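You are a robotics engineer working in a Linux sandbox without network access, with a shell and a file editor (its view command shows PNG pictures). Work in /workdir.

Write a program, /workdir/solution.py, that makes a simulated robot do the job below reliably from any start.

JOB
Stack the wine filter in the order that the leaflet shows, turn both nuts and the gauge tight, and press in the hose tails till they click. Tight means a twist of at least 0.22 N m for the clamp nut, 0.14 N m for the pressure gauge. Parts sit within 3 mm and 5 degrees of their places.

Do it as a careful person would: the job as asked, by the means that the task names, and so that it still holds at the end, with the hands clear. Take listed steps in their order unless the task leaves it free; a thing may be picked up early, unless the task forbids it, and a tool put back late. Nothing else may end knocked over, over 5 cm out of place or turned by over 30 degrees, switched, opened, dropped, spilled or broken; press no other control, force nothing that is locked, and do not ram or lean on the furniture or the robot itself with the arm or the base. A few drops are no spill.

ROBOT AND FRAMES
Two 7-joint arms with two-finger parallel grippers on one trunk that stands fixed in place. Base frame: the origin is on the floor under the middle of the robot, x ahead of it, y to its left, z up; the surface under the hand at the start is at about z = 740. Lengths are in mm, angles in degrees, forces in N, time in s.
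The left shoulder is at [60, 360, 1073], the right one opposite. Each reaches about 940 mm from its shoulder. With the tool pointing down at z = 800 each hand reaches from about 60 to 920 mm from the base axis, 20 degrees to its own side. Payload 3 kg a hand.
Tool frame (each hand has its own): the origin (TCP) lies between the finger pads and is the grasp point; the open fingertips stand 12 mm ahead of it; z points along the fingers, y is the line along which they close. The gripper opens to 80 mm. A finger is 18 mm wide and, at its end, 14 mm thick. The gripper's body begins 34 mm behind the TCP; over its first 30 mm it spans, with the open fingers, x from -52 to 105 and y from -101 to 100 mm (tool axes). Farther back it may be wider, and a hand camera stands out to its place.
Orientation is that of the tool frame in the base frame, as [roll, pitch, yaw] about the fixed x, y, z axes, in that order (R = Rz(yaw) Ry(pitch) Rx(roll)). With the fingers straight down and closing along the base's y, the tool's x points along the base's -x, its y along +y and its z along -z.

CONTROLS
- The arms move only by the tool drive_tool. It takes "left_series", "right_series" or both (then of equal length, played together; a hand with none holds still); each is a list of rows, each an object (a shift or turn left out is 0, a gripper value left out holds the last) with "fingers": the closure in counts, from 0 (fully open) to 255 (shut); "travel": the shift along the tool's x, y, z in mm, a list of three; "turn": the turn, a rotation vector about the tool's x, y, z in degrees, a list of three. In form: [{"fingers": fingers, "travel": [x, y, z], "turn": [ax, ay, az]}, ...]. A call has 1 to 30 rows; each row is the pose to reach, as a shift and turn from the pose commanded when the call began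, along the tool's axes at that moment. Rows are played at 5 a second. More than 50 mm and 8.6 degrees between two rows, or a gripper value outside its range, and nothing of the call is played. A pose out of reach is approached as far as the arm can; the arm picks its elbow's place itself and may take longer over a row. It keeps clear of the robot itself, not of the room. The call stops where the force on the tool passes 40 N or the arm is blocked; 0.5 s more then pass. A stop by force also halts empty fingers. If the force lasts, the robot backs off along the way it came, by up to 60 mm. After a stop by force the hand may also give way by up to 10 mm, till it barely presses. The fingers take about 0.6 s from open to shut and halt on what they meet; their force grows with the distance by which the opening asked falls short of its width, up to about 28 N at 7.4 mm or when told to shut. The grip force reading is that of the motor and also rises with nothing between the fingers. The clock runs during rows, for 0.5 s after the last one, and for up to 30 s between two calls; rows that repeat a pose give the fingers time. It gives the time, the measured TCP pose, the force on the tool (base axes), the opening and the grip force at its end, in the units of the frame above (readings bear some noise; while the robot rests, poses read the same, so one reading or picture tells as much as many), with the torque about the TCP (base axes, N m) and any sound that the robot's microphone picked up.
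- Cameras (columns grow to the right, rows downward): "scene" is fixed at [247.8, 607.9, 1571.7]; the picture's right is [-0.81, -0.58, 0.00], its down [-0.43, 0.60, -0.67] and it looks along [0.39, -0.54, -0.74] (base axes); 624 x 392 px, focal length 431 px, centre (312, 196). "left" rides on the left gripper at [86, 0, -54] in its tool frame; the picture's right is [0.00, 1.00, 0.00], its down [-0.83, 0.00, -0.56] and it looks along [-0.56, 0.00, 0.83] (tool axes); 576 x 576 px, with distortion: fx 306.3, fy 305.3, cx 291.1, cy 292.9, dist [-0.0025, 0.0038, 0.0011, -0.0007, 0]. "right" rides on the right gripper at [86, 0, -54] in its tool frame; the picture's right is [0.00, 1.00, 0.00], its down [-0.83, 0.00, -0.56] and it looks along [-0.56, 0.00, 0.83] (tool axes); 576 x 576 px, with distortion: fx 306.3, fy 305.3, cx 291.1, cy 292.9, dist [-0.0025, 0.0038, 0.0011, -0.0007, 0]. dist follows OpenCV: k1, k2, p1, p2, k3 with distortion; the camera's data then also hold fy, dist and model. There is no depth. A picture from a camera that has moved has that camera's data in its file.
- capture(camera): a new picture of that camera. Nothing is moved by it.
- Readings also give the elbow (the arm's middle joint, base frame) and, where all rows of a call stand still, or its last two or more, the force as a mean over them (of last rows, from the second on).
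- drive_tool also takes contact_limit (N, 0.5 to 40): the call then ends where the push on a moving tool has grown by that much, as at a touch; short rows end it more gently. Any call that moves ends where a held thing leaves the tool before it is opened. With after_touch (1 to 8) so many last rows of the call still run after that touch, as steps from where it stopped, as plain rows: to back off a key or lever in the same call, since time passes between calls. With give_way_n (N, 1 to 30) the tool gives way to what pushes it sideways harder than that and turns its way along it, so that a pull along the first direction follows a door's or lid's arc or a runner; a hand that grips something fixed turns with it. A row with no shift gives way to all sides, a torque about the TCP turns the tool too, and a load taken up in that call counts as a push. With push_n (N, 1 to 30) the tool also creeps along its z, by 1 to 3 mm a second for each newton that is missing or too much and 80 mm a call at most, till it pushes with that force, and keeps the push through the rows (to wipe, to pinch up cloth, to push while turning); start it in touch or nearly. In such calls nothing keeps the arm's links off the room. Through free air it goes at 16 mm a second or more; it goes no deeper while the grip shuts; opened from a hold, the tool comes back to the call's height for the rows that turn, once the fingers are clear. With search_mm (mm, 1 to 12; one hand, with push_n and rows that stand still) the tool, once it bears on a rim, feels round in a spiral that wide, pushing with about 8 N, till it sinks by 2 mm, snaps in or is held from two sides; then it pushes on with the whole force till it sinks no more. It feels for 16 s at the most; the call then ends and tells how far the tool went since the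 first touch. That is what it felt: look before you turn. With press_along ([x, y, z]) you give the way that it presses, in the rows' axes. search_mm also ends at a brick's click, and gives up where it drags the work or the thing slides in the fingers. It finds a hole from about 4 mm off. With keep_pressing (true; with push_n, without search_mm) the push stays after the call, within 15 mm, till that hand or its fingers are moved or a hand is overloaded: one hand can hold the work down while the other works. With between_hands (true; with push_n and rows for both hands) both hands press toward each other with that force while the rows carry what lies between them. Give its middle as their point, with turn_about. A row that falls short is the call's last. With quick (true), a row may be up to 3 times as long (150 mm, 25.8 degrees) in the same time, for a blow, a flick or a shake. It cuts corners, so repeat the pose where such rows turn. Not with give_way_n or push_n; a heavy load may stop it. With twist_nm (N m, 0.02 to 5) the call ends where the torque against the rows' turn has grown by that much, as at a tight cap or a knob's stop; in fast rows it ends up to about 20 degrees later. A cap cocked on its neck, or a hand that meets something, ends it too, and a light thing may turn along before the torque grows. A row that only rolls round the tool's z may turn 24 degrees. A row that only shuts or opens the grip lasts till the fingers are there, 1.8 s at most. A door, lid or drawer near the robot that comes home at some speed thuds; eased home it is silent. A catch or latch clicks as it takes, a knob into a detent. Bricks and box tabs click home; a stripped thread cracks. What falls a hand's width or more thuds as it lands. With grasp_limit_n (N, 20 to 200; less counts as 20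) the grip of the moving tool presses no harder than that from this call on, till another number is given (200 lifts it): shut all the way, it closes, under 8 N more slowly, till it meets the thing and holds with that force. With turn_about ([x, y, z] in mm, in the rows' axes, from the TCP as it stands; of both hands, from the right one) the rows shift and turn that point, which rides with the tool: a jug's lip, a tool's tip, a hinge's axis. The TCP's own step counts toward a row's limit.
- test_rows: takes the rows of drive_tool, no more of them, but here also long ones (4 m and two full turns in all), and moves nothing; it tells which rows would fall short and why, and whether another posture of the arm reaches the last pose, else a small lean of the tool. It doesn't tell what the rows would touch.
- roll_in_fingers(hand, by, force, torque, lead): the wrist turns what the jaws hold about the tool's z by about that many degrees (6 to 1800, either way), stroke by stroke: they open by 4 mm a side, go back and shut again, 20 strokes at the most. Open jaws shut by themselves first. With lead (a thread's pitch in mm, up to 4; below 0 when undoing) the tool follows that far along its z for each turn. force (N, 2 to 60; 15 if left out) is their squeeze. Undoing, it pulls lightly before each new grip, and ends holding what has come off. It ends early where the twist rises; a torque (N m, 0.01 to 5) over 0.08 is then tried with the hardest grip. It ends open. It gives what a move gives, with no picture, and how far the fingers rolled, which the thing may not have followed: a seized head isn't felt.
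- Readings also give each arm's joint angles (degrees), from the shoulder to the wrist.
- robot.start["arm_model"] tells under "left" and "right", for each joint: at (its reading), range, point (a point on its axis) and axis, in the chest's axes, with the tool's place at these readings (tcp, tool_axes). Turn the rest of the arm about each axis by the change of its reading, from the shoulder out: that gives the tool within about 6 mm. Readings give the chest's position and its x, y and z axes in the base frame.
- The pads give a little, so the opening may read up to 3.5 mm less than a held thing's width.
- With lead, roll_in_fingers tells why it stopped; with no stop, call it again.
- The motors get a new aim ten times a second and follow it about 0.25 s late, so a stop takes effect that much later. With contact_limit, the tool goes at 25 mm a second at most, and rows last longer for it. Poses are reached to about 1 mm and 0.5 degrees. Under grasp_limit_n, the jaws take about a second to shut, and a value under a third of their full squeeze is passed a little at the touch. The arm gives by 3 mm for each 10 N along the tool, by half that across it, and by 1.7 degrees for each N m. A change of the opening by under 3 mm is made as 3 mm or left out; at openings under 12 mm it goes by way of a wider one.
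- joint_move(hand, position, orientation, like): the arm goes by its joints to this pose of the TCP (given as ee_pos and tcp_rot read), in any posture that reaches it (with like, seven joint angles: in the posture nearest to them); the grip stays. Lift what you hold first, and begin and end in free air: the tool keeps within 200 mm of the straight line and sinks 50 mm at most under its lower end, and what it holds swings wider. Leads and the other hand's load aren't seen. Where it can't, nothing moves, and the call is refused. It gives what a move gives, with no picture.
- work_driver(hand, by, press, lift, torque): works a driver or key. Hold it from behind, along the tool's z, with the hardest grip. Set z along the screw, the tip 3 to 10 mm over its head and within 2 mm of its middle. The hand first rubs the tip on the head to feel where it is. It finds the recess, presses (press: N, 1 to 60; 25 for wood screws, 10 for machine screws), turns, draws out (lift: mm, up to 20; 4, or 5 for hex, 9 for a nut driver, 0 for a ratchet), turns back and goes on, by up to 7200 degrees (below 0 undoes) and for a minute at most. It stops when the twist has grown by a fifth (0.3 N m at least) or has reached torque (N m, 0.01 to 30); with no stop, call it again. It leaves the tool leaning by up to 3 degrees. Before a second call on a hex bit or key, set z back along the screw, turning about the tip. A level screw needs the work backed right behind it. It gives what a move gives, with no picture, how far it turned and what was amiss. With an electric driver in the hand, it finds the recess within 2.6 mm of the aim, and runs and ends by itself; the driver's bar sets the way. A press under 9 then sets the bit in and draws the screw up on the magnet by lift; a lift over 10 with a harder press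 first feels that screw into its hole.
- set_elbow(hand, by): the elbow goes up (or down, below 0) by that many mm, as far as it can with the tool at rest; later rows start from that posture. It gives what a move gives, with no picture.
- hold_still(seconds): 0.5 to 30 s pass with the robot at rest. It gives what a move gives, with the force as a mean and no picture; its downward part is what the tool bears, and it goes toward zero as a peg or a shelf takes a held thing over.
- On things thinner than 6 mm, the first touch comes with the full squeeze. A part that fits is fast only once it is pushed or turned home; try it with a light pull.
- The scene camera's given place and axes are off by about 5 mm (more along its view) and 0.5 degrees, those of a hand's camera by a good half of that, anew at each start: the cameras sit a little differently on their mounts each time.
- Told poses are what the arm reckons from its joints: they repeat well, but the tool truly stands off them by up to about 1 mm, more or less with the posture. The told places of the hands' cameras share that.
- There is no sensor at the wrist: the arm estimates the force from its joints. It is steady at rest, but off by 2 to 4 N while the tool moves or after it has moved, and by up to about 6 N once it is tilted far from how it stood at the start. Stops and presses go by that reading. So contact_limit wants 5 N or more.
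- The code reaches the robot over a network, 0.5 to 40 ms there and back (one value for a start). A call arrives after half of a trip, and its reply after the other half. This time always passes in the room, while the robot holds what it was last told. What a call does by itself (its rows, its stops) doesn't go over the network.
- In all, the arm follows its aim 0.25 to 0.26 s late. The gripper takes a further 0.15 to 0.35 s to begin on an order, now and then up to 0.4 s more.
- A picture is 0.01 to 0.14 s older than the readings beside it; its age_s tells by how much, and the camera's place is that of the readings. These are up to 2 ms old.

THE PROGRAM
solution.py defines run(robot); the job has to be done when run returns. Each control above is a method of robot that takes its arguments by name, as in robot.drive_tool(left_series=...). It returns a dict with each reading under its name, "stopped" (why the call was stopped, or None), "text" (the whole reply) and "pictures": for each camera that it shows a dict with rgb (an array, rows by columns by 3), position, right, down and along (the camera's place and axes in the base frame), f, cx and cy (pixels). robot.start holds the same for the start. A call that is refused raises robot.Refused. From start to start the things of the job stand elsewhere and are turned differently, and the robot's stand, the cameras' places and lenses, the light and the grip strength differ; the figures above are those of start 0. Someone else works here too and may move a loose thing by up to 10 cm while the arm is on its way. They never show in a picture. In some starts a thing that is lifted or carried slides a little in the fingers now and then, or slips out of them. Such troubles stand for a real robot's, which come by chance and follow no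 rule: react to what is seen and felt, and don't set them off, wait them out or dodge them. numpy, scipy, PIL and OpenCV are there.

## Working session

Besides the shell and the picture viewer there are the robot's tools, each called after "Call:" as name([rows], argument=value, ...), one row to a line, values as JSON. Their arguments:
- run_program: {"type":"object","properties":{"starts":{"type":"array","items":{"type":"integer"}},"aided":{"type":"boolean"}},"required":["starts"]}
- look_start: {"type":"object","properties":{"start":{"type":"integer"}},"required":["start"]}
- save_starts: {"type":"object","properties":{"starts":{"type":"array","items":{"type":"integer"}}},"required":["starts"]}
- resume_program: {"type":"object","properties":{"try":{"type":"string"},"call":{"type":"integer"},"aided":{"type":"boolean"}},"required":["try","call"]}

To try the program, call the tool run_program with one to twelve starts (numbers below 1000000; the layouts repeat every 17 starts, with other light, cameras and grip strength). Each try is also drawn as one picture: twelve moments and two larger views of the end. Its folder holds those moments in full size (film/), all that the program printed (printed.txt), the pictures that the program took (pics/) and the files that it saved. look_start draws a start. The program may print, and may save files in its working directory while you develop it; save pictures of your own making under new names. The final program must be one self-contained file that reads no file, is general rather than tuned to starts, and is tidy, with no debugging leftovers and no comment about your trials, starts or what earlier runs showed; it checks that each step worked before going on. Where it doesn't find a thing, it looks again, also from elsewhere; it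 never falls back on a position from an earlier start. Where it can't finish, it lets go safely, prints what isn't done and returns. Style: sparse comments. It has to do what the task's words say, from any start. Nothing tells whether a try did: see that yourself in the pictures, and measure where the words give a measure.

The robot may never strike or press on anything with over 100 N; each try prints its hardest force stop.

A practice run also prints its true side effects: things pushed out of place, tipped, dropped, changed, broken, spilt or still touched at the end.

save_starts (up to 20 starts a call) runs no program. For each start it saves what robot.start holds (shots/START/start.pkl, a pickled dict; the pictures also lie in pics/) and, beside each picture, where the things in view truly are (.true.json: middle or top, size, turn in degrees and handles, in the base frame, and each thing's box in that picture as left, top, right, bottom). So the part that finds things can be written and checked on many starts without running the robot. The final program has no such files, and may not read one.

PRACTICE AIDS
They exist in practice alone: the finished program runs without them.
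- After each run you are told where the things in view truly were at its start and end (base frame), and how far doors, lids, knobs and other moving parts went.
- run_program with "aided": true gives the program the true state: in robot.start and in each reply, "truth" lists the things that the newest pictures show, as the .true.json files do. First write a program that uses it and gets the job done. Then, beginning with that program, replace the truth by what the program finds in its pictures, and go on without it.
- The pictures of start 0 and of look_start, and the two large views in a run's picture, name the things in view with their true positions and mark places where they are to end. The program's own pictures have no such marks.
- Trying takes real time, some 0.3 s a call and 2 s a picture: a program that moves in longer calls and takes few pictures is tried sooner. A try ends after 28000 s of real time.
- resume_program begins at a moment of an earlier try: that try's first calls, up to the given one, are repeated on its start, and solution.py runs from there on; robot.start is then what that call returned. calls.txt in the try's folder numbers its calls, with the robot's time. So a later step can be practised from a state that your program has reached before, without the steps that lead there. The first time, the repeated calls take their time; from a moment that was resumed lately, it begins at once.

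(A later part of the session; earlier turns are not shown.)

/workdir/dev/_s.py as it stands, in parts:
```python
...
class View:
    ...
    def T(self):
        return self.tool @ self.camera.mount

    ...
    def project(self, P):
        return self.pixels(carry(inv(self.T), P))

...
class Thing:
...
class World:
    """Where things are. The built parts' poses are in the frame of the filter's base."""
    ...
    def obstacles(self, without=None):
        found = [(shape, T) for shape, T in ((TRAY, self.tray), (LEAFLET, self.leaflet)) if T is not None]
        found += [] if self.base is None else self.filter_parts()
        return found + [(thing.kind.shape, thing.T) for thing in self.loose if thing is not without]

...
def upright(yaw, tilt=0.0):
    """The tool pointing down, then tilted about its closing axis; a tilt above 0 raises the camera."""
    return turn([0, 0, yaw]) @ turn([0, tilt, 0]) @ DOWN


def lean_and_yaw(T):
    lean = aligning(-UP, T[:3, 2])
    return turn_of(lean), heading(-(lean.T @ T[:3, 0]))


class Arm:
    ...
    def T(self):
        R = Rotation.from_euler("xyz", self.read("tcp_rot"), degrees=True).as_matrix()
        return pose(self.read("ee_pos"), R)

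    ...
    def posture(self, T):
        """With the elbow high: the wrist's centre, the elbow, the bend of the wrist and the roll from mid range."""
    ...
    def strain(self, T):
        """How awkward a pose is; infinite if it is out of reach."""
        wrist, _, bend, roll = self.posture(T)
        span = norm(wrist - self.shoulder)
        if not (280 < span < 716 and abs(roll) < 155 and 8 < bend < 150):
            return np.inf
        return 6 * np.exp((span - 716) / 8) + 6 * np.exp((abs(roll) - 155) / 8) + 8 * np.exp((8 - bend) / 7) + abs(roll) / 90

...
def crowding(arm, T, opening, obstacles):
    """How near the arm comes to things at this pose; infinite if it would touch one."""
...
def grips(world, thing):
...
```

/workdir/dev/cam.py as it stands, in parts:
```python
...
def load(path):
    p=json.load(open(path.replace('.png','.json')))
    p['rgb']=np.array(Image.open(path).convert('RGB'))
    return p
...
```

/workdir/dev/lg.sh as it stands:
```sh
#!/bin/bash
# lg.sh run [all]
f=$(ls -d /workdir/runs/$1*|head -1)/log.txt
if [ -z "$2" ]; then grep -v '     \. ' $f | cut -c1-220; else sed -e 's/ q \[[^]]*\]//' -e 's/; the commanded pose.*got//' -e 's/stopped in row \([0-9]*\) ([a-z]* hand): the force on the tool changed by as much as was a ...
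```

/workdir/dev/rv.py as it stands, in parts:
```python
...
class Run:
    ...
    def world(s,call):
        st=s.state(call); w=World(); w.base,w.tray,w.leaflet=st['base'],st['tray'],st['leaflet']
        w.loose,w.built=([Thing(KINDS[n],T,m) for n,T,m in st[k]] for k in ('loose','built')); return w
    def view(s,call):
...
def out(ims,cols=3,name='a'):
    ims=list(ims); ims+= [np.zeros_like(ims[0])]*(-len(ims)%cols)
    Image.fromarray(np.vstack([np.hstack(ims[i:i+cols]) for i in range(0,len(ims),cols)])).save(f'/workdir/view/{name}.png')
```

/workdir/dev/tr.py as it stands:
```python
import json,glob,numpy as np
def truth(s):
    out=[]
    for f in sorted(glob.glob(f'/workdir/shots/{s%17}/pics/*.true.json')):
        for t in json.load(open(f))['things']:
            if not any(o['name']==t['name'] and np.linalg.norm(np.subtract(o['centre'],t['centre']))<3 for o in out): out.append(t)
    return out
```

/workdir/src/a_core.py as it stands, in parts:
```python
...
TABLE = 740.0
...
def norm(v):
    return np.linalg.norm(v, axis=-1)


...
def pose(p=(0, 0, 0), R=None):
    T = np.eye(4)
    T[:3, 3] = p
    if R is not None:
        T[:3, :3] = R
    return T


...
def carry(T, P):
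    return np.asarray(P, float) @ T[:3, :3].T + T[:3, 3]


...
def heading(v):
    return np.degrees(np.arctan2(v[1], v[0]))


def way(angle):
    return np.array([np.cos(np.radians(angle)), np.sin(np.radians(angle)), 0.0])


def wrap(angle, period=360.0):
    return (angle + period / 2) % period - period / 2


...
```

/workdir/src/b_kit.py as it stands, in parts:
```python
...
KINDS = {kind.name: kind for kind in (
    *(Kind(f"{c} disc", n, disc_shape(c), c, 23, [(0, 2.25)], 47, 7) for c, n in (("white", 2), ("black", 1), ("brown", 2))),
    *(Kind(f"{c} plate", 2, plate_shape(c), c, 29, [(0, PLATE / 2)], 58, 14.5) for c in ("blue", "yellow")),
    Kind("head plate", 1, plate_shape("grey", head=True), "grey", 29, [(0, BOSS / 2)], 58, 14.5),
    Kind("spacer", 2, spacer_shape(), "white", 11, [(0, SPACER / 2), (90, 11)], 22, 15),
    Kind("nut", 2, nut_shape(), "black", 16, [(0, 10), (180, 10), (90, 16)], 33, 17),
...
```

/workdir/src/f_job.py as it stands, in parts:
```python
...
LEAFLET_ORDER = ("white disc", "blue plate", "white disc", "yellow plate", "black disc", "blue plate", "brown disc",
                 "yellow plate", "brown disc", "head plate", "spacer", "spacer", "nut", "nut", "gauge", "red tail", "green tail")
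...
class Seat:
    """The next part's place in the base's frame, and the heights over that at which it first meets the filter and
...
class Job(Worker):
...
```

```bash
cd /workdir; cat > dev/lr.sh <<'E'
#!/bin/bash
# lr.sh run from to
f=$(ls -d /workdir/runs/$1*|head -1)/log.txt
awk -F'[][|]' -v a=$2 -v b=$3 '$2>=a && $2<=b' $f | sed -e 's/; the commanded pose.*measured one//' -e 's/(the readings.*stop)//' -e 's/stopped in row \([0-9]*\) ([a-z]* hand): the force on the tool changed by as much as was asked/TOUCH \1/' -e 's/\] \[[^]]*\] w/] w/' -e 's/  */ /g' -e 's/{}//' | cut -c1-${4:-200} | head -60
E
chmod +x dev/lr.sh; dev/lr.sh 023_start128 268 300; grep -E "^27[7-9] " runs/023_start128/calls.txt | cut -c1-300
```

```text
[268|428] . l drive 1 [663.2 49.3 955.1]y-74.5l[0.39 0.11] F [-0.4 -2.1 1.1] w 65.50 0.10 q [ 33 63 -66] 
[268|428] PLAN brown disc [ 600.22 -212.14 759.25] 10.68 (right [ 600.22 -212.14 764. ]y135.0l[0. 0.] 47 9 [663.37 50.35 845.54]y44.9l[0.01 0.02]) stopover None
[269|435] . l drive 14 [ 400. 519.3 1060.9]y-0.1l[0.1 0.1] F [ 0.3 -1.4 -0.3] w 65.50 0.10 q [ 26 66 -47] 
[270|435] . r test_ 23 [ 398.5 -519.1 1060.5]y0.0l[ 0.1 -0.1] F [ 2.8 -1.3 1.5] w 54.70 0.00 q [-31 68 1] {'every row is in reach': ''}
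[271|440] . r drive 22 48 [ 601. -213.2 878.3]y135.0l[-0.14 0.14] F [0.7 0.5 2.1] w 64.80 0.10 q [-42 46 -92] 
[273|443] . r drive 4 [ 598.7 -213.8 806. ]y135.0l[-0.14 0.14] F [ 0.9 -1.3 1.1] w 64.80 0.00 q [-51 41 -87] 
[274|443] sized brown disc [ 598.49 -213.77 756.25] slope 0.64 [0.78 0.84]
[274|443] laid [ 598.49 -213.77 756.25] [0.78 0.84]
[275|444] . r drive 2 [ 597.8 -213.5 784.3]y135.1l[ 0.21 -0.21] F [ 1.5 -2.7 1.6] w 64.80 0.00 q [-56 40 -84] 
[276|445] . r drive 2 [ 598.5 -214.1 780.6]y135.0l[ 0.21 -0.21] F [ 0.9 -2.1 1.5] w 64.80 0.00 q [-57 40 -83] 
[277|446] . r drive 3 {'contact_limit': 8} [ 598.8 -214.1 760.9]y135.0l[ 0.21 -0.21] F [ 2. -2.1 3.1] w 64.80 0.00 q [-62 41 -81] 
[278|448] . r drive 1 118 [ 598.7 -214. 760.9]y135.0l[ 0.21 -0.21] F [ 2. -2.1 3. ] w 46.10 17.00 q [-62 41 -81] 
[279|451] . r drive 20 [657.9 22.4 954.3]y54.1l[ 0.08 -0.06] F [ 1.7 -2.1 1.8] w 45.70 19.20 q [-78 91 10] {'right hand out of reach, approached as far as the arm can': 'row 16 (row 16: joint 1 at its
[279|451] SETBACK the right arm fell short
[280|454] . r drive 13 [439.5 39.6 794.9]y54.1l[ 0. -0.] F [0.5 0.8 3.7] w 45.70 19.20 q [-90 76 39] 
[281|454] in hand [-0.53 -0.04 -1.04] [-0.88 0.28 -0.09] 0.68 0 9
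[282|456] . r drive 2 [438.5 39.5 758.5]y54.1l[-0.65 -0.89] F [ 0.8 -1.6 2.2] w 45.70 19.20 q [-93 74 40] 
[283|458] . r drive 10 {'contact_limit': 7} [439.1 39.8 752.9]y54.3l[-0.66 -0.75] F [ 0.8 -1.4 2.9] w 45.70 19.10 q [-94 73 39] TOUCH 7; the commanded pose now lies on the row's line, as far along as 
[284|459] . r drive 1 80 [439.2 39.8 753. ]y54.3l[-0.66 -0.75] F [ 0.1 -0.9 2.2] w 54.70 0.20 q [-94 73 39] 
[285|460] . r drive 2 [438.6 39.6 802.6]y54.3l[-0.66 -0.75] F [ 1.9 -2. 1.3] w 54.70 0.00 q [-89 76 39] 
[286|464] . r drive 15 0 [646.9 50.7 943. ]y0.1l[-0.38 -9.9 ] F [ 1.2 -1.6 3.6] w 79.90 0.10 q [-89 87 71] 
[287|464] base [661.22 50.05 739.07]r[-0.02 0.01 0.33] moved [-2.12 -0.31 -0.67] [0.83] 186.00
[287|464] placed brown disc [-0.07 -0.06 7.74] [ 2.16 -0.09 0. ] [0. 0. 0. 0.] 0.00 through 1.00 [0.]
[287|464] absent head plate 0.12 through 1.00 [0.26]
[288|467] . r drive 13 0 [653.3 35.7 942.9]y59.7l[ 8.79 -5.37] F [-0.4 -0.3 2.8] w 79.90 0.00 q [-84 80 8] 
[289|467] base [661.1 50.54 739. ]r[-0. 0.03 0.22] moved [-0.11 0.49 -0.07] [0.78] 175.50
[289|467] placed brown disc [ 0.02 -0.04 8.42] [-0.4 -0.34 -0. ] [0. 0. 0. 0.] 0.00 through 1.00 [0.]
[289|467] absent head plate 0.03 through 0.91 [0.07]
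[289|467] PLAN brown disc [440. 40. 742.25] 3.47 (right [440. 40. 753.2]y90.0l[0. 0.] 47 9 [661.16 50.55 851. ]y45.2l[-0. 0.03]) stopover None
[290|467] . r test_ 11 [653.3 35.7 942.9]y59.7l[ 8.79 -5.37] F [-0.4 -0.3 2.8] w 79.90 0.00 q [-84 80 8] {'every row is in reach': ''}
[291|471] . r drive 10 48 [439.7 39.2 868.8]y90.1l[-0. 0.5] F [-0.2 -0.6 2.4] w 64.80 0.10 q [-84 84 2] 
[293|474] . r drive 4 [438.6 37.9 795.7]y90.1l[ 0. -0.2] F [ 2.3 -1.5 0.1] w 64.80 0.10 q [-92 78 3] 
[294|474] sized brown disc [438.71 38.47 740.84] slope 3.93 [0.84 0.82]
[294|474] laid [438.74 38.87 742.06] [0.88 0.75]
[295|475] . r drive 2 [438.8 39.2 776.5]y90.1l[ 0. -0.2] F [ 1.4 -1.3 2.2] w 64.80 0.10 q [-91 74 3] 
[296|476] . r drive 2 [438.9 39. 772. ]y90.1l[ 0. -0.2] F [ 2.3 -2.4 1.8] w 64.80 0.00 q [-91 74 3] 
[297|477] . r drive 3 {'contact_limit': 8} [438.8 38.8 753.4]y90.1l[ 0. -0.2] F [ 1. -1.1 2. ] w 64.80 0.10 q [-93 72 3] 
[298|478] . r drive 1 118 [438.8 38.7 753.3]y90.1l[ 0. -0.2] F [ 1.2 -1.1 1.9] w 45.40 16.70 q [-93 72 3] 
[299|481] . r drive 14 [617.3 47.4 954.3]y54.2l[-0.18 0.26] F [ 0.2 -0.6 3.9] w 45.40 17.00 q [-75 89 15] {'right hand out of reach, approached as far as the arm can': 'row 10 (row 10: joint 1 at its 
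[299|481] SETBACK the right arm fell short
[300|484] . r drive 12 [439.8 41.4 788.3]y22.5l[ 0.08 -0.18] F [ 0.1 -2.4 2.8] w 45.40 17.00 q [-88 72 70] 
277 446.4 s drive_tool
278 447.5 s drive_tool
279 451.3 s drive_tool
```

```bash
cd /workdir; python - <<'E'
import pickle,numpy as np
s=pickle.load(open('shots/0/start.pkl','rb'))
for side in ('left','right'):
    m=s['arm_model'][side]
    print(side,{k:v for k,v in m.items() if k!='joints'})
    for j in m['joints']: print('  ',j)
E
grep -h -o "'right hand out of reach.*\|'left hand out of reach.*" runs/023_*/log.txt | cut -c1-260 | sort | uniq -c | sort -rn | head -8; grep -h "test_" runs/023_*/log.txt | grep -v "every row is in" | sed 's/.* q \[/[/' | cut -c1-420 | awk '!s[$0]++' | head -8
```

```text
left {'at': [29.97, 21.25, 7.89, 94.27, -3.15, 64.69, 38.7], 'range': [[-164.0, 164.0], [-99.0, 99.0], [-164.0, 164.0], [6.0, 174.0], [-164.0, 164.0], [-33.0, 179.0], [-209.0, 119.0]], 'point': [[60.0, 360.0, 0.0], [60.0, 360.0, 0.0], [159.2, 302.8, 294.5], [219.5, 254.9, 264.9], [520.9, 19.5, 175.3], [520.9, 19.5, 175.3], [589.6, -35.5, 68.3]], 'axis': [[0.0, 0.0, -1.0], [0.4995, 0.8663, 0.0], [-0.314, 0.181, -0.932], [0.6056, 0.7942, -0.0498], [-0.7058, 0.565, 0.4274], [0.6249, 0.7807, -0.0001], [0.0, 0.0001, 1.0]], 'slides': [False, False, False, False, False, False, False], 'tcp': [589.6, -35.5, -31.7], 'tool_axes': [[-1.0, -0.0004, 0.0], [-0.0004, 1.0, -0.0001], [0.0, -0.0001, -1.0]]}
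      2 'right hand out of reach, approached as far as the arm can': 'row 6 (row 6: joint 1 at its end (1 is at the shoulder); short by 4.0 mm and 7.0 degrees)'}
      1 'right hand out of reach, approached as far as the arm can': 'row 6 (row 6: joint 1 at its end (1 is at the shoulder); short by 3.0 mm and 8.0 degrees)'}
      1 'right hand out of reach, approached as far as the arm can': 'row 2 (row 2: joint 5, 7 at its end (1 is at the shoulder); short by 4.0 mm and 1.0 degrees)', 'heard': 'snap', }
      1 'right hand out of reach, approached as far as the arm can': 'row 16 (row 16: joint 1 at its end (1 is at the shoulder); short by 6.0 mm and 2.0 degrees)'}
      1 'right hand out of reach, approached as far as the arm can': 'row 14 (row 14: joint 1 at its end (1 is at the shoulder); short by 11.0 mm and 8.0 degrees)'}
      1 'right hand out of reach, approached as far as the arm can': 'row 12 (row 12: joint 1 at its end (1 is at the shoulder); short by 8.0 mm and 3.0 degrees)'}
      1 'right hand out of reach, approached as far as the arm can': 'row 12 (row 12: joint 1 at its end (1 is at the shoulder); short by 19.0 mm and 7.0 degrees)'}
      1 'right hand out of reach, approached as far as the arm can': 'row 11 (row 11: joint 1 at its end (1 is at the shoulder); short by 7.0 mm and 1.0 degrees)'}
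[42 65 72]  {'left hand would fall short': 'row 12, 13, 14, 15, 16 (row 12: joint 7 at its end (1 is at the shoulder); short by 5.0 mm and 138.0 degrees; another posture of the arm reaches the last pose)'}
[ -70   98 -120]  {'left hand would fall short': 'row 2, 3, 4, 5, 6, 7 (row 2: joint 1 at its end (1 is at the shoulder); short by 18.0 mm and 5.0 degrees; another posture of the arm reaches the last pose)'}
[-40  75   9]  {'left hand would fall short': 'row 24, 25, 26, 27, 28, 29 (row 24: joint 1, 3, 7 at its end (1 is at the shoulder); short by 2.0 mm and 63.0 degrees; another posture of the arm reaches the last pose)'}
[ 42  59 -56]  {'left hand would fall short': 'row 13, 14, 15, 16, 17, 18 (row 13: joint 1 at its end (1 is at the shoulder); short by 10.0 mm and 1.0 degrees; another posture of the arm reaches the last pose)'}
[ 42  59 -56]  {'left hand would fall short': 'row 18, 19, 20, 21, 22, 23 (row 18: joint 1 at its end (1 is at the shoulder); short by 9.0 mm and 2.0 degrees; another posture of the arm reaches the last pose)'}
[ 49  68 -60]  {'left hand would fall short': 'row 13, 14, 15, 16, 17, 18 (row 13: joint 1 at its end (1 is at the shoulder); short by 10.0 mm and 1.0 degrees; another posture of the arm reaches the last pose)'}
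[ 49  68 -60]  {'left hand would fall short': 'row 18, 19, 20, 21, 22, 23 (row 18: joint 1 at its end (1 is at the shoulder); short by 11.0 mm and 3.0 degrees; another posture of the arm reaches the last pose)'}
[ 49  68 -60]  {'left hand would fall short': 'row 15, 16, 17, 18, 19, 20 (row 15: joint 1 at its end (1 is at the shoulder); short by 10.0 mm and 2.0 degrees; another posture of the arm reaches the last pose)'}Traceback (most recent call last):
  File "<stdin>", line 6, in <module>
KeyError: 'joints'
```

```bash
cd /workdir; cat dev/S.py; for r in 122 126 132 127; do echo "== $r"; dev/lg.sh 023_start$r | grep -E "PLAN|SETBACK|checkpoint" | cut -c1-230 | grep -A3 -B2 -m1 "no way"; done; cat dev/lay.py | head -30
```

```text
import glob,sys,types
src=''.join(open(f).read() for f in sorted(glob.glob('/workdir/src/[a-z]_*.py')))
open('/workdir/dev/_s.py','w').write(src)
from _s import *; import _s
np.set_printoptions(precision=2,suppress=True,linewidth=170)
== 122
[442|644] checkpoint 442 16
[443|645] PLAN green tail [910.2  -94.69 750.8 ] inf None stopover None
[443|645] SETBACK there is no way to get at the green tail
[447|682] PLAN green tail [911.05 -94.9  750.8 ] inf None stopover None
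[447|682] SETBACK there is no way to get at the green tail
[451|719] PLAN green tail [910.94 -94.35 750.8 ] inf None stopover None
== 126
[430|616] checkpoint 430 16
[431|617] PLAN green tail [ 777.94 -472.77  750.8 ] inf None stopover None
[431|617] SETBACK there is no way to get at the green tail
[435|656] PLAN green tail [ 777.52 -473.18  750.8 ] inf None stopover None
[435|656] SETBACK there is no way to get at the green tail
[439|694] PLAN green tail [ 777.23 -472.97  750.8 ] inf None stopover None
== 132
[433|622] checkpoint 433 15
[434|623] PLAN red tail [816.36 -81.86 750.8 ] inf None stopover None
[434|623] SETBACK there is no way to get at the red tail
[438|661] PLAN red tail [816.08 -82.16 750.8 ] inf None stopover None
[438|661] SETBACK there is no way to get at the red tail
[442|698] PLAN red tail [816.47 -81.87 750.8 ] inf None stopover None
== 127
[412|591] SETBACK the left arm was stopped: stopped in row 3 (left hand): the held thing left the tool; the commanded pose is now the measured one
[421|610] PLAN gauge [743.89  18.09 759.5 ] inf None stopover None
[421|610] SETBACK there is no way to get at the gauge
[429|657] PLAN gauge [743.88  17.87 759.5 ] inf None stopover None
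[429|657] SETBACK there is no way to get at the gauge
[437|701] PLAN gauge [743.95  17.41 759.5 ] inf None stopover None
import sys; sys.path.insert(0,'/workdir/dev')
from tr import *
for s in range(17):
    T=truth(s)
    if s==0: print(T[0]); print([t['name'] for t in T])
    print(s,'; '.join(f"{t['name'].replace('filter ','').replace('hose ','')} {np.round(t['centre'][:2]).astype(int).tolist()}" for t in T if 'disc' not in t['name']))
```

```bash
cd /workdir/dev; cat > h1.py <<'E'
from rv import *
class R: start={}
ims=[]
for name,call,kn in (('023_start122',443,'green tail'),('023_start126',431,'green tail'),('023_start132',434,'red tail'),('023_start125',440,'red tail')):
    r=Run(name); j=Job(R); j.world=w=r.world(call); j.kind=KINDS[kn]; j.seat=Seat(w,j.kind)
    t=[t for t in w.loose if t.kind is j.kind][0]; obs=w.obstacles(t)
    print(name,t.middle,'axis heading',round(heading(t.T[:3,2])),'base',w.base[:3,3],'leaflet',w.leaflet[:3,3],round(heading(w.leaflet[:3,1])-90), [(o.kind.name,o.middle) for o in w.loose if o is not t])
    for arm in j.arms:
        ok=[(lean_and_yaw(g.T)[1].round(),round(np.degrees(np.arcsin(g.T[2,0]))),g.gap,round(arm.strain(g.T),1),round(crowding(arm,g.T,g.width+2*g.gap,obs),1)) for g in grips(w,t) if g.gap==9]
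        print('  ',arm.side,' '.join(f"{int(y)}/{ti}:{'R' if s==np.inf else 'C' if c==np.inf else round(s+c)}" for y,ti,gap,s,c in sorted(ok)))
    ims.append(np.array(Image.open(sorted(glob.glob(r.d+'/film/*'))[-1]).convert('RGB').resize((780,490))))
out(ims,2)
E
python h1.py
```

```text
023_start122 [910.2  -94.69 750.8 ] axis heading -3 base [612.42 100.58 739.76] leaflet [789. 180. 744.] -10 []
   left -3/-60:R -3/-53:R -3/-45:R -3/-37:R -3/-30:R -3/-20:R -3/-10:R -3/0:R -3/10:R -3/20:R -3/30:R -3/37:R -3/45:R -3/53:R -3/60:R 177/-60:R 177/-53:R 177/-45:R 177/-37:R 177/-30:R 177/-20:R 177/-10:R 177/0:R 177/10:R 177/20:R 177/30:R 177/37:R 177/45:R 177/53:R 177/60:R
   right -3/-60:R -3/-53:R -3/-45:R -3/-37:R -3/-30:R -3/-20:R -3/-10:R -3/0:R -3/10:R -3/20:R -3/30:R -3/37:R -3/45:R -3/53:R -3/60:R 177/-60:R 177/-53:R 177/-45:R 177/-37:R 177/-30:R 177/-20:R 177/-10:R 177/0:R 177/10:R 177/20:R 177/30:R 177/37:R 177/45:R 177/53:R 177/60:R
023_start126 [ 777.94 -472.77  750.8 ] axis heading -111 base [613.19 -50.46 740.26] leaflet [795. -60. 744.] -3 []
   left -111/-60:R -111/-53:R -111/-45:R -111/-37:R -111/-30:R -111/-20:R -111/-10:R -111/0:R -111/10:R -111/20:R -111/30:R -111/37:R -111/45:R -111/53:R -111/60:R 69/-60:R 69/-53:R 69/-45:R 69/-37:R 69/-30:R 69/-20:R 69/-10:R 69/0:R 69/10:R 69/20:R 69/30:R 69/37:R 69/45:R 69/53:R 69/60:R
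   right -111/-60:R -111/-53:R -111/-45:R -111/-37:R -111/-30:R -111/-20:R -111/-10:R -111/0:C -111/10:C -111/20:C -111/30:C -111/37:C -111/45:C -111/53:C -111/60:C 69/-60:C 69/-53:C 69/-45:C 69/-37:C 69/-30:C 69/-20:C 69/-10:C 69/0:C 69/10:C 69/20:C 69/30:C 69/37:C 69/45:C 69/53:R 69/60:R
023_start132 [816.36 -81.86 750.8 ] axis heading -26 base [613.14 100.32 739.2 ] leaflet [789. 222. 744.] -6 [('green tail', array([ 683.79, -427.19,  750.8 ]))]
   left -26/-60:R -26/-53:R -26/-45:R -26/-37:C -26/-30:R -26/-20:R -26/-10:R -26/0:R -26/10:R -26/20:R -26/30:R -26/37:R -26/45:R -26/53:R -26/60:R 154/-60:R 154/-53:R 154/-45:R 154/-37:R 154/-30:R 154/-20:R 154/-10:R 154/0:R 154/10:R 154/20:R 154/30:R 154/37:C 154/45:R 154/53:R 154/60:R
   right -26/-60:R -26/-53:R -26/-45:C -26/-37:C -26/-30:C -26/-20:C -26/-10:C -26/0:R -26/10:R -26/20:R -26/30:R -26/37:R -26/45:R -26/53:R -26/60:R 154/-60:R 154/-53:R 154/-45:R 154/-37:R 154/-30:R 154/-20:R 154/-10:R 154/0:R 154/10:C 154/20:C 154/30:C 154/37:C 154/45:C 154/53:C 154/60:C
023_start125 [714.67  37.25 750.8 ] axis heading 3 base [612.53   0.16 739.9 ] leaflet [831. -18. 744.] 6 [('green tail', array([ 671.98, -478.15,  750.8 ]))]
   left -177/-60:R -177/-53:R -177/-45:R -177/-37:R -177/-30:R -177/-20:R -177/-10:2 -177/0:C -177/10:C -177/20:C -177/30:C -177/37:C -177/45:C -177/53:C -177/60:C 3/-60:R 3/-53:R 3/-45:R 3/-37:C 3/-30:C 3/-20:C 3/-10:C 3/0:C 3/10:C 3/20:R 3/30:R 3/37:R 3/45:R 3/53:R 3/60:R
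   right -177/-60:R -177/-53:R -177/-45:R -177/-37:R -177/-30:R -177/-20:R -177/-10:R -177/0:C -177/10:C -177/20:C -177/30:C -177/37:C -177/45:C -177/53:C -177/60:C 3/-60:R 3/-53:R 3/-45:C 3/-37:C 3/-30:C 3/-20:C 3/-10:C 3/0:C 3/10:R 3/20:R 3/30:R 3/37:R 3/45:R 3/53:R 3/60:R
```

View /workdir/view/a.png

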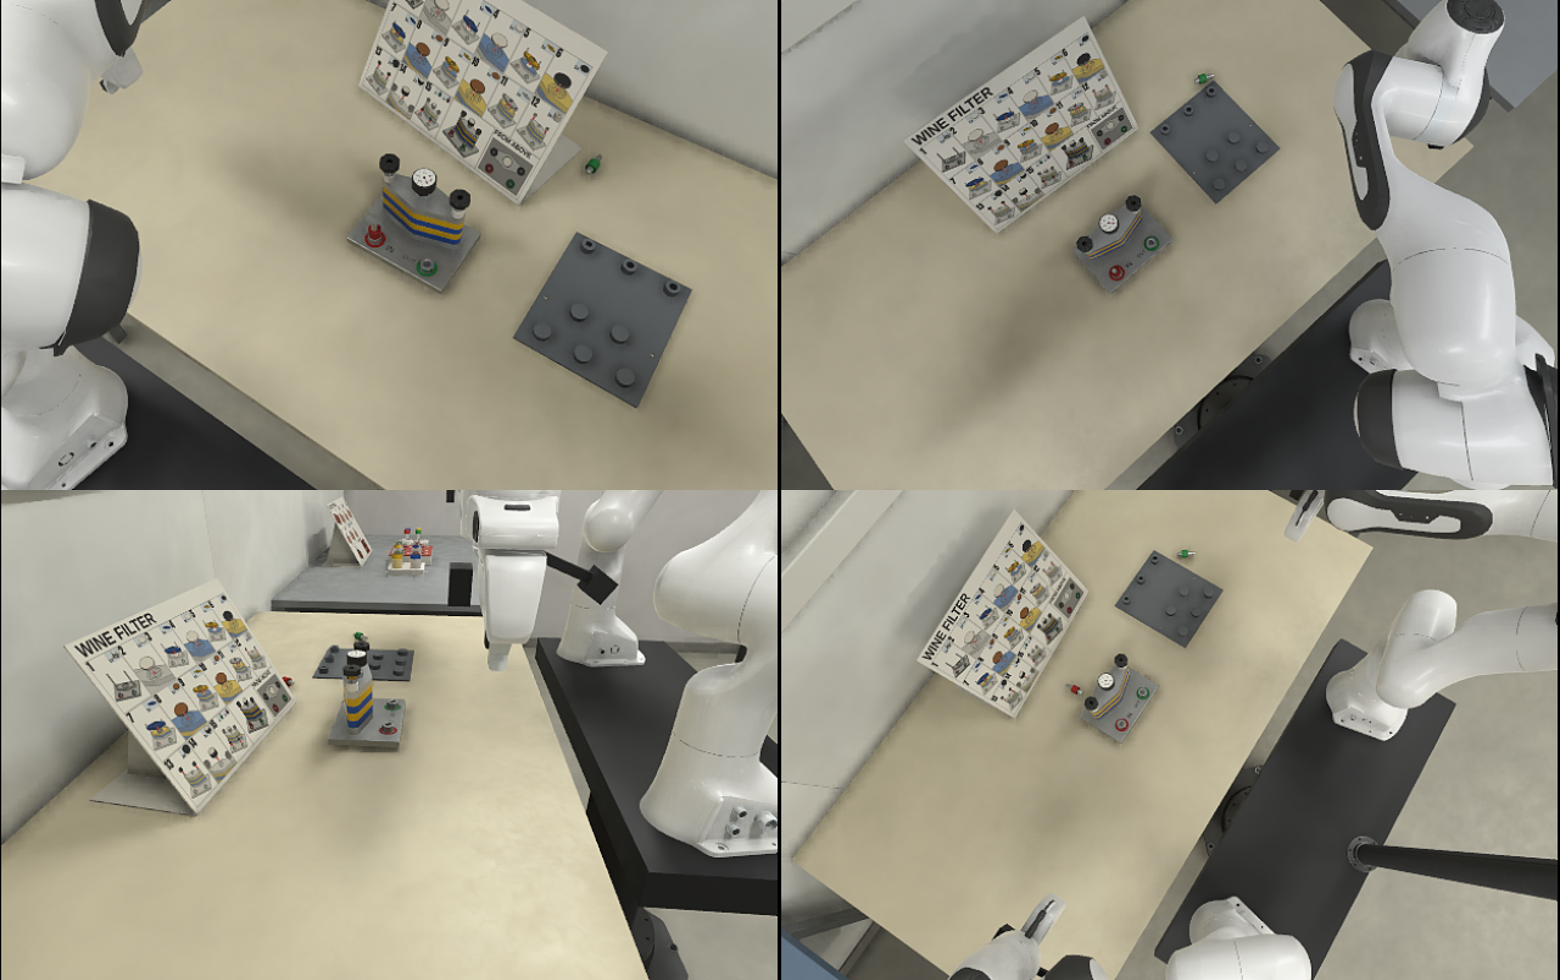

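```bash
cd /workdir/dev; cat tr.py | head -20; python - <<'E'
from tr import *
for s in range(17):
    T=truth(s); d={t['name']:t for t in T}
    if s==0: print([ (k,v) for k,v in d.items() if 'tail' in k][0])
    print(s,'; '.join(f"{t['name'].replace('filter ','').replace('hose ','')[:12]} {np.round(t['centre'][:2]).astype(int).tolist()}" for t in T if any(k in t['name'] for k in ('tail','base','leaflet'))))
E
```

```text
import json,glob,numpy as np
def truth(s):
    out=[]
    for f in sorted(glob.glob(f'/workdir/shots/{s%17}/pics/*.true.json')):
        for t in json.load(open(f))['things']:
            if not any(o['name']==t['name'] and np.linalg.norm(np.subtract(o['centre'],t['centre']))<3 for o in out): out.append(t)
    return out
('red hose tail', {'name': 'red hose tail', 'centre': [520.0, -287.0, 751.0], 'size': [22.0, 22.0, 50.0], 'yaw': 16.0, 'tilt': 90, 'foot_top_z': [740.0, 762.0], 'box': [-1, 71, 50, 135]})
0 red tail [520, -287]
1 red tail [604, -349]
2 red tail [778, -18]
3 red tail [850, -278]
4 red tail [636, -422]
5 red tail [484, -194]
6 red tail [716, 37]
7 red tail [654, -517]
8 red tail [640, -71]
9 red tail [940, -272]; green tail [428, -214]
10 red tail [557, -171]
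11 red tail [632, -351]
12 red tail [472, -361]
13 red tail [816, -82]
14 red tail [697, 44]
15 red tail [737, 138]
16 red tail [817, -338]
```

```bash
cd /workdir/dev; python - <<'E'
from rv import *
import os
seen={}
for d in sorted(glob.glob('/workdir/runs/0*')):
    st=sorted(glob.glob(d+'/state_*.pkl'),key=lambda f:int(re.search(r'state_(\d+)',f).group(1)))
    if not st: continue
    s=pickle.load(open(st[0],'rb'))
    if s['built'] or 'tray' not in s: continue
    seen[int(d.split('start')[1])%17]=(d,s)
pickle.dump({k:v[1] for k,v in seen.items()},open('layouts.pkl','wb'))
for k,(d,s) in sorted(seen.items()):
    t=[(n,carry(T,KINDS[n].shape.middle),heading(T[:3,2])) for n,T,m in s['loose'] if 'tail' in n]
    print(k,d[14:],len(s['loose']),'base',s['base'][:2,3].round(),'leaf',s['leaflet'][:2,3].round(),'tray',s['tray'][:2,3].round(),*[f"{n[:1]} {p[:2].round()} h{h:.0f} d{norm(p-[60,-360,1073]):.0f};" for n,p,h in t])
E
ls /workdir/runs/023_start122/ | grep -v "^v\|state"; head -c 600 /workdir/runs/023_start122/printed.txt
```

```text
0 021_start0 17 base [663. -49.] leaf [879. -12.] tray [ 691. -384.] r [ 520. -286.] h17 d566; g [ 859. -479.] h107 d870;
1 022_start103 17 base [612. 200.] leaf [831. 180.] tray [ 640. -135.] g [673.  19.] h175 d790; r [ 603. -348.] h-46 d631;
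2 022_start104 17 base [663. 150.] leaf [879. 252.] tray [ 691. -185.] r [778. -18.] h80 d858; g [ 668. -351.] h-22 d688;
3 023_start122 17 base [613. 100.] leaf [789. 180.] tray [ 641. -235.] r [ 850. -277.] h-137 d857; g [910. -94.] h-4 d948;
4 023_start123 17 base [663.  50.] leaf [879.   0.] tray [ 691. -285.] g [ 430. -391.] h-68 d492; r [ 637. -422.] h-13 d663;
5 022_start107 17 base [663. 150.] leaf [885. 168.] tray [ 691. -186.] g [ 698. -351.] h-19 d715; r [ 485. -195.] h-30 d559;
6 023_start125 17 base [613.   0.] leaf [831. -18.] tray [ 641. -334.] g [ 672. -476.] h-145 d701; r [717.  36.] h3 d832;
7 023_start126 17 base [613. -51.] leaf [795. -60.] tray [ 641. -385.] g [ 778. -472.] h-112 d795; r [ 654. -517.] h170 d694;
8 023_start127 17 base [613. 150.] leaf [819. 222.] tray [ 641. -185.] r [640. -72.] h-69 d724; g [713.  -1.] h79 d812;
9 023_start128 17 base [662.  51.] leaf [816. 138.] tray [ 689. -284.] g [ 426. -212.] h90 d510; r [ 937. -269.] h-56 d939;
10 023_start129 17 base [613.  -0.] leaf [855.  30.] tray [ 640. -335.] g [ 638. -472.] h-148 d671; r [ 558. -170.] h32 d623;
11 023_start130 17 base [614. 149.] leaf [834.  90.] tray [ 641. -186.] g [707. 109.] h-36 d862; r [ 633. -353.] h-78 d657;
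12 022_start114 17 base [613. 101.] leaf [804. 108.] tray [ 641. -234.] g [ 751. -119.] h-121 d800; r [ 472. -360.] h174 d523;
13 023_start132 17 base [613. 100.] leaf [789. 222.] tray [ 641. -235.] g [ 684. -427.] h146 d705; r [815. -82.] h-27 d867;
14 023_start133 17 base [613. 200.] leaf [816. 102.] tray [ 641. -135.] r [696.  44.] h100 d820; g [ 812. -282.] h-153 d822;
15 023_start134 17 base [613. 200.] leaf [834. 252.] tray [ 641. -135.] r [738. 137.] h-49 d901; g [797.  13.] h-169 d887;
16 023_start135 17 base [612.  51.] leaf [813. 120.] tray [ 641. -284.] r [ 817. -337.] h41 d823; g [ 368. -152.] h-103 d492;
calls.txt
film
film.png
log.txt
pics
printed.txt
solution.py
there is no way to get at the green tail; looking again
there is no way to get at the green tail; looking again
there is no way to get at the green tail; looking again
there is no way to get at the green tail; looking again
there is no way to get at the green tail; looking again
there is no way to get at the green tail; looking again
there is no way to get at the green tail; looking again
there is no way to get at the green tail; looking again
there is no way to get at the green tail; looking again
there is no way to get at the green tail; looking again
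there is no way to get at the green tail
```

```bash
cd /workdir; dev/lr.sh 023_start127 402 421 170 | grep -v "absent" | head -40; cd dev; python - <<'E'
from rv import *
r=Run('023_start127')
caps=[int(l.split()[0]) for l in open(r.d+'/calls.txt') if 'capture' in l]
cs=[c for c in caps if 405<c<420]; print(cs)
ims=[]
for c in cs[:6]:
    v=r.view(c); uv=v.project(np.array([744,18,759.5])).astype(int); a=np.pad(v.rgb,((150,150),(150,150),(0,0)))[uv[1]:uv[1]+300,uv[0]:uv[0]+300]
    if a.shape[:2]==(300,300): ims.append(cv2.resize(a,(450,450)))
out(ims,3)
E
```

```text
[402|576] base [612.9 149.85 739.95]r[ 0.01 -0. -0.18] moved [ 0.01 0.26 -0.02] [0.76] 155.50
[402|576] checkpoint 402 14
[403|577] . l drive 1 [613.5 216.3 955.6]y-22.0l[ 0.24 -0.21] F [-0.6 -0.5 -1.2] w 49.30 0.10 q [ 64 75 -46] 
[403|577] PLAN gauge [727.65 83.64 759.5 ] 2.40 (left [727.65 83.64 772. ]y-165.0l[0. 0.] 40 9 [612.9 149.83 885.75]y-52.7l[ 0.01 -0. ]) stopover None
[404|577] . l test_ 23 [613.5 216.3 955.6]y-22.0l[ 0.24 -0.21] F [-0.6 -0.5 -1.2] w 49.30 0.10 q [ 64 75 -46] {'every row is in reach': ''}
[405|584] . l drive 23 70 [727.5 83.1 886.5]y-165.2l[-0.01 0.41] F [-0.7 -0.6 0. ] w 58.20 0.00 q [ 52 68 -167] 
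[407|585] . l drive 4 [727.8 81.8 813.7]y-165.2l[ 0.03 -0.1 ] F [-0.8 -0.1 -0.8] w 58.20 0.10 q [ 55 62 -168] 
[408|585] sized gauge [727.82 81.66 759.93] slope 0.50 [0.94 0.91]
[408|585] laid [727.82 81.66 759.72] [0.93 0.89]
[409|586] . l drive 2 [727.9 81.6 796.1]y-165.2l[ 0.03 -0.1 ] F [ 0. -1.1 -0.5] w 58.20 0.00 q [ 56 61 -168] 
[410|588] . l drive 3 {'contact_limit': 8} [727.7 81.2 772.5]y-165.2l[ 0.03 -0.1 ] F [-2.5 -1.1 -0.3] w 58.20 0.10 q [ 57 60 -168] 
[411|590] . l drive 1 255 [727.7 81.3 772.4]y-164.8l[ 0.03 -0.1 ] F [-1.5 0. -0.5] w 38.70 45.00 q [ 57 60 -168] 
[412|591] . l drive 22 [727.7 81.7 901.6]y-164.8l[-0.19 -0.05] F [-1.3 -0.3 -1. ] w 0.00 33.40 q [ 51 69 -166] stopped in row 3 (left hand): the held thing left the tool 
[412|591] SETBACK the left arm was stopped: stopped in row 3 (left hand): the held thing left the tool
[413|592] . l drive 2 [727.7 80.8 955. ]y-164.8l[-0.19 -0.05] F [ 0.4 -0.4 -0.9] w 0.00 33.20 q [ 49 74 -165] 
[414|597] . l drive 20 0 [732.7 75.5 990.1]y-50.0l[11.35 9.66] F [-0.9 -2. -0.3] w 79.70 0.10 q [ 52 102 -43] 
[416|602] . l drive 19 0 [732.8 86.8 989.9]y49.8l[-11.25 9.77] F [-0.2 -1. -0.9] w 79.70 0.00 q [71 98 45] 
[417|602] world: leaflet [819. 222. 744.]r[ -0.79 -60. -1.36] tray [ 640.36 -183.62 739.84]r[-0.02 -0.01 -0.27]
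[417|602] green tail [712.52 -2.53 750.8 ] 90 0.80
[417|602] red tail [639.59 -72. 750.8 ] 90 0.80
[417|602] gauge [743.89 18.09 759.5 ] 180 0.69
[418|606] . l drive 13 0 [596.2 149.5 965.8]y0.5l[ 0.09 -10.2 ] F [-2. 0.2 -1.3] w 79.70 0.10 q [ 68 64 -19] 
[419|606] base [613.02 149.53 740.01]r[-0. -0.01 -0.16] moved [ 0.12 -0.31 0.06] [0.78] 161.50
[419|606] placed gauge [ 0. -0.06 0.48] [ 0.1 -0.09 0. ] [0.01 0.01] 0.01 through 0.98 [0.11]
[420|610] . l drive 13 0 [605.1 135.1 965.8]y59.7l[ 8.58 -5.13] F [ 0.5 -1.8 0.3] w 79.70 0.10 q [65 76 45] 
[421|610] base [612.82 149.49 740.02]r[-0.01 -0. -0.25] moved [-0.2 -0.05 0.02] [0.73] 149.00
[421|610] placed gauge [0.08 0.11 0.9 ] [-0.34 0.32 -0. ] [0.04 0.03] 0.04 through 0.87 [0.28]
[421|610] PLAN gauge [743.89 18.09 759.5 ] inf None stopover None
[421|610] SETBACK there is no way to get at the gauge
[406, 408, 415, 417, 419]
```

View /workdir/view/a.png

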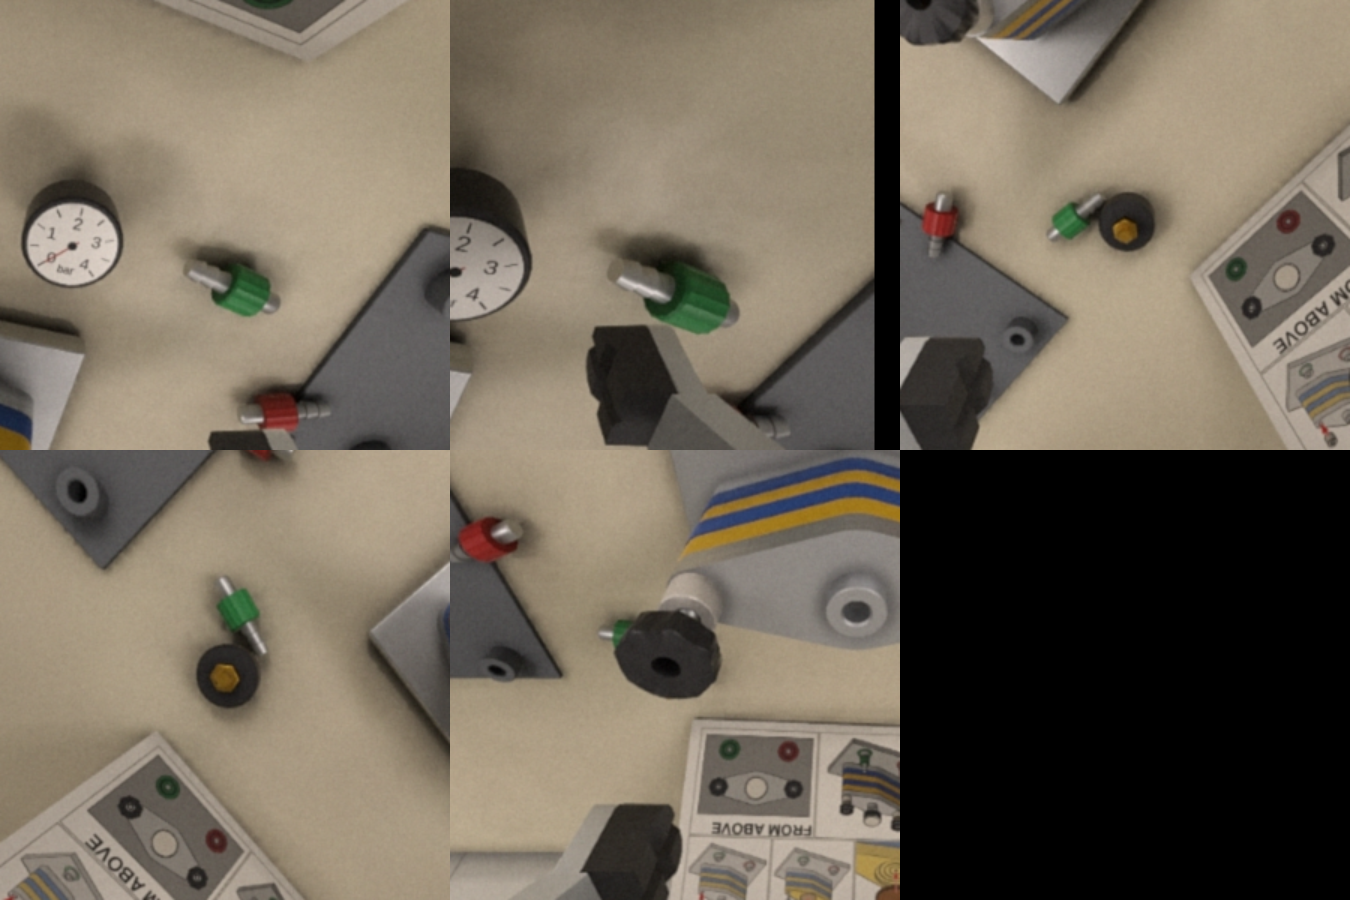

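```bash
cd /workdir/dev; cat > h2.py <<'E'
from rv import *
import time
class R: start={}
L=pickle.load(open('layouts.pkl','rb'))
def world(st):
    w=World(); w.base,w.tray,w.leaflet=st['base'],st['tray'],st['leaflet']
    w.loose=[Thing(KINDS[n],T,m) for n,T,m in st['loose'] if 'tail' in n]
    for n in LEAFLET_ORDER[:15]: w.built.append(Thing(KINDS[n],Seat(w,KINDS[n]).T))
    return w
arms=Job(R).arms
for k,kn in ((3,'green'),(9,'red'),(13,'red'),(7,'green'),(6,'red'),(11,'green'),(15,'red')):
    w=world(L[k]); t=[t for t in w.loose if kn in t.kind.name][0]; obs=w.obstacles(t); res=[]
    h=heading(t.T[:3,2]); body=carry(t.T,(0,0,20))
    for skew in (0,-15,15,-30,30,-45,45,-55,55):
      for flip in (0,180):
        for tilt in (0, -10, 10, -20, 20, -30, 30, -37, 37, -45, 45, -53, 53, -60, 60):
          for back in (0,-7,7,-12,12):
            for lift,gap in ((0,9),(0,4),(4.5,4)):
                p=body+back*way(h+skew); p[2]=TABLE+1.2+12*np.cos(np.radians(tilt))+9*abs(np.sin(np.radians(tilt)))+lift
                T=pose(p,upright(h+flip+skew,tilt))
                for arm in arms:
                    s=arm.strain(T)
                    if s<np.inf:
                        c=crowding(arm,T,21.6+2*gap+abs(skew)/3,obs)
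                        if c<np.inf: res.append((round(s+c+abs(skew)/3+abs(back)/2+lift+(gap<9)*3,1),arm.side[0],skew,round(wrap(h+flip+skew)),tilt,back,lift,gap,round(norm(arm.posture(T)[0]-arm.shoulder)),round(c,1)))
    print(k,kn,len(res)); [print('   ',*r) for r in sorted(res)[:3]]
E
time python h2.py
```

```text
3 green 1
    40.9 r 45 -139 53 -12 4.5 4 715 3.2
9 red 42
    22.2 r 30 154 45 -12 0 9 714 0.6
    24.6 r 45 169 37 -7 0 9 713 0.0
    25.2 r 30 154 45 -12 0 4 714 0.6
13 red 264
    19.7 r 55 28 -20 0 0 9 666 0.3
    19.8 r 55 28 -10 0 0 9 691 0.7
    20.9 r 45 18 -20 -7 0 9 659 0.9
7 green 401
    16.0 r 0 68 30 0 4.5 4 685 8.2
    16.1 r 0 68 20 0 4.5 4 671 8.4
    16.3 r 0 68 37 0 4.5 4 696 8.2
6 red 540
    1.4 l 0 -177 -10 0 0 9 681 0.1
    4.4 l 0 -177 -10 0 0 4 681 0.1
    4.9 l 0 -177 -10 -7 0 9 674 0.1
11 green 328
    3.9 l 0 144 -20 0 0 9 682 0.2
    4.5 l 0 144 -10 0 0 9 645 0.6
    6.8 l 0 144 -20 0 0 4 682 0.1
15 red 752
    0.4 l 0 -49 10 0 0 9 662 0.2
    0.6 l 0 -49 20 0 0 9 694 0.0
    3.4 l 0 -49 10 0 0 4 662 0.2
real	1m9.054s
user	1m9.140s
sys	0m0.045s
```

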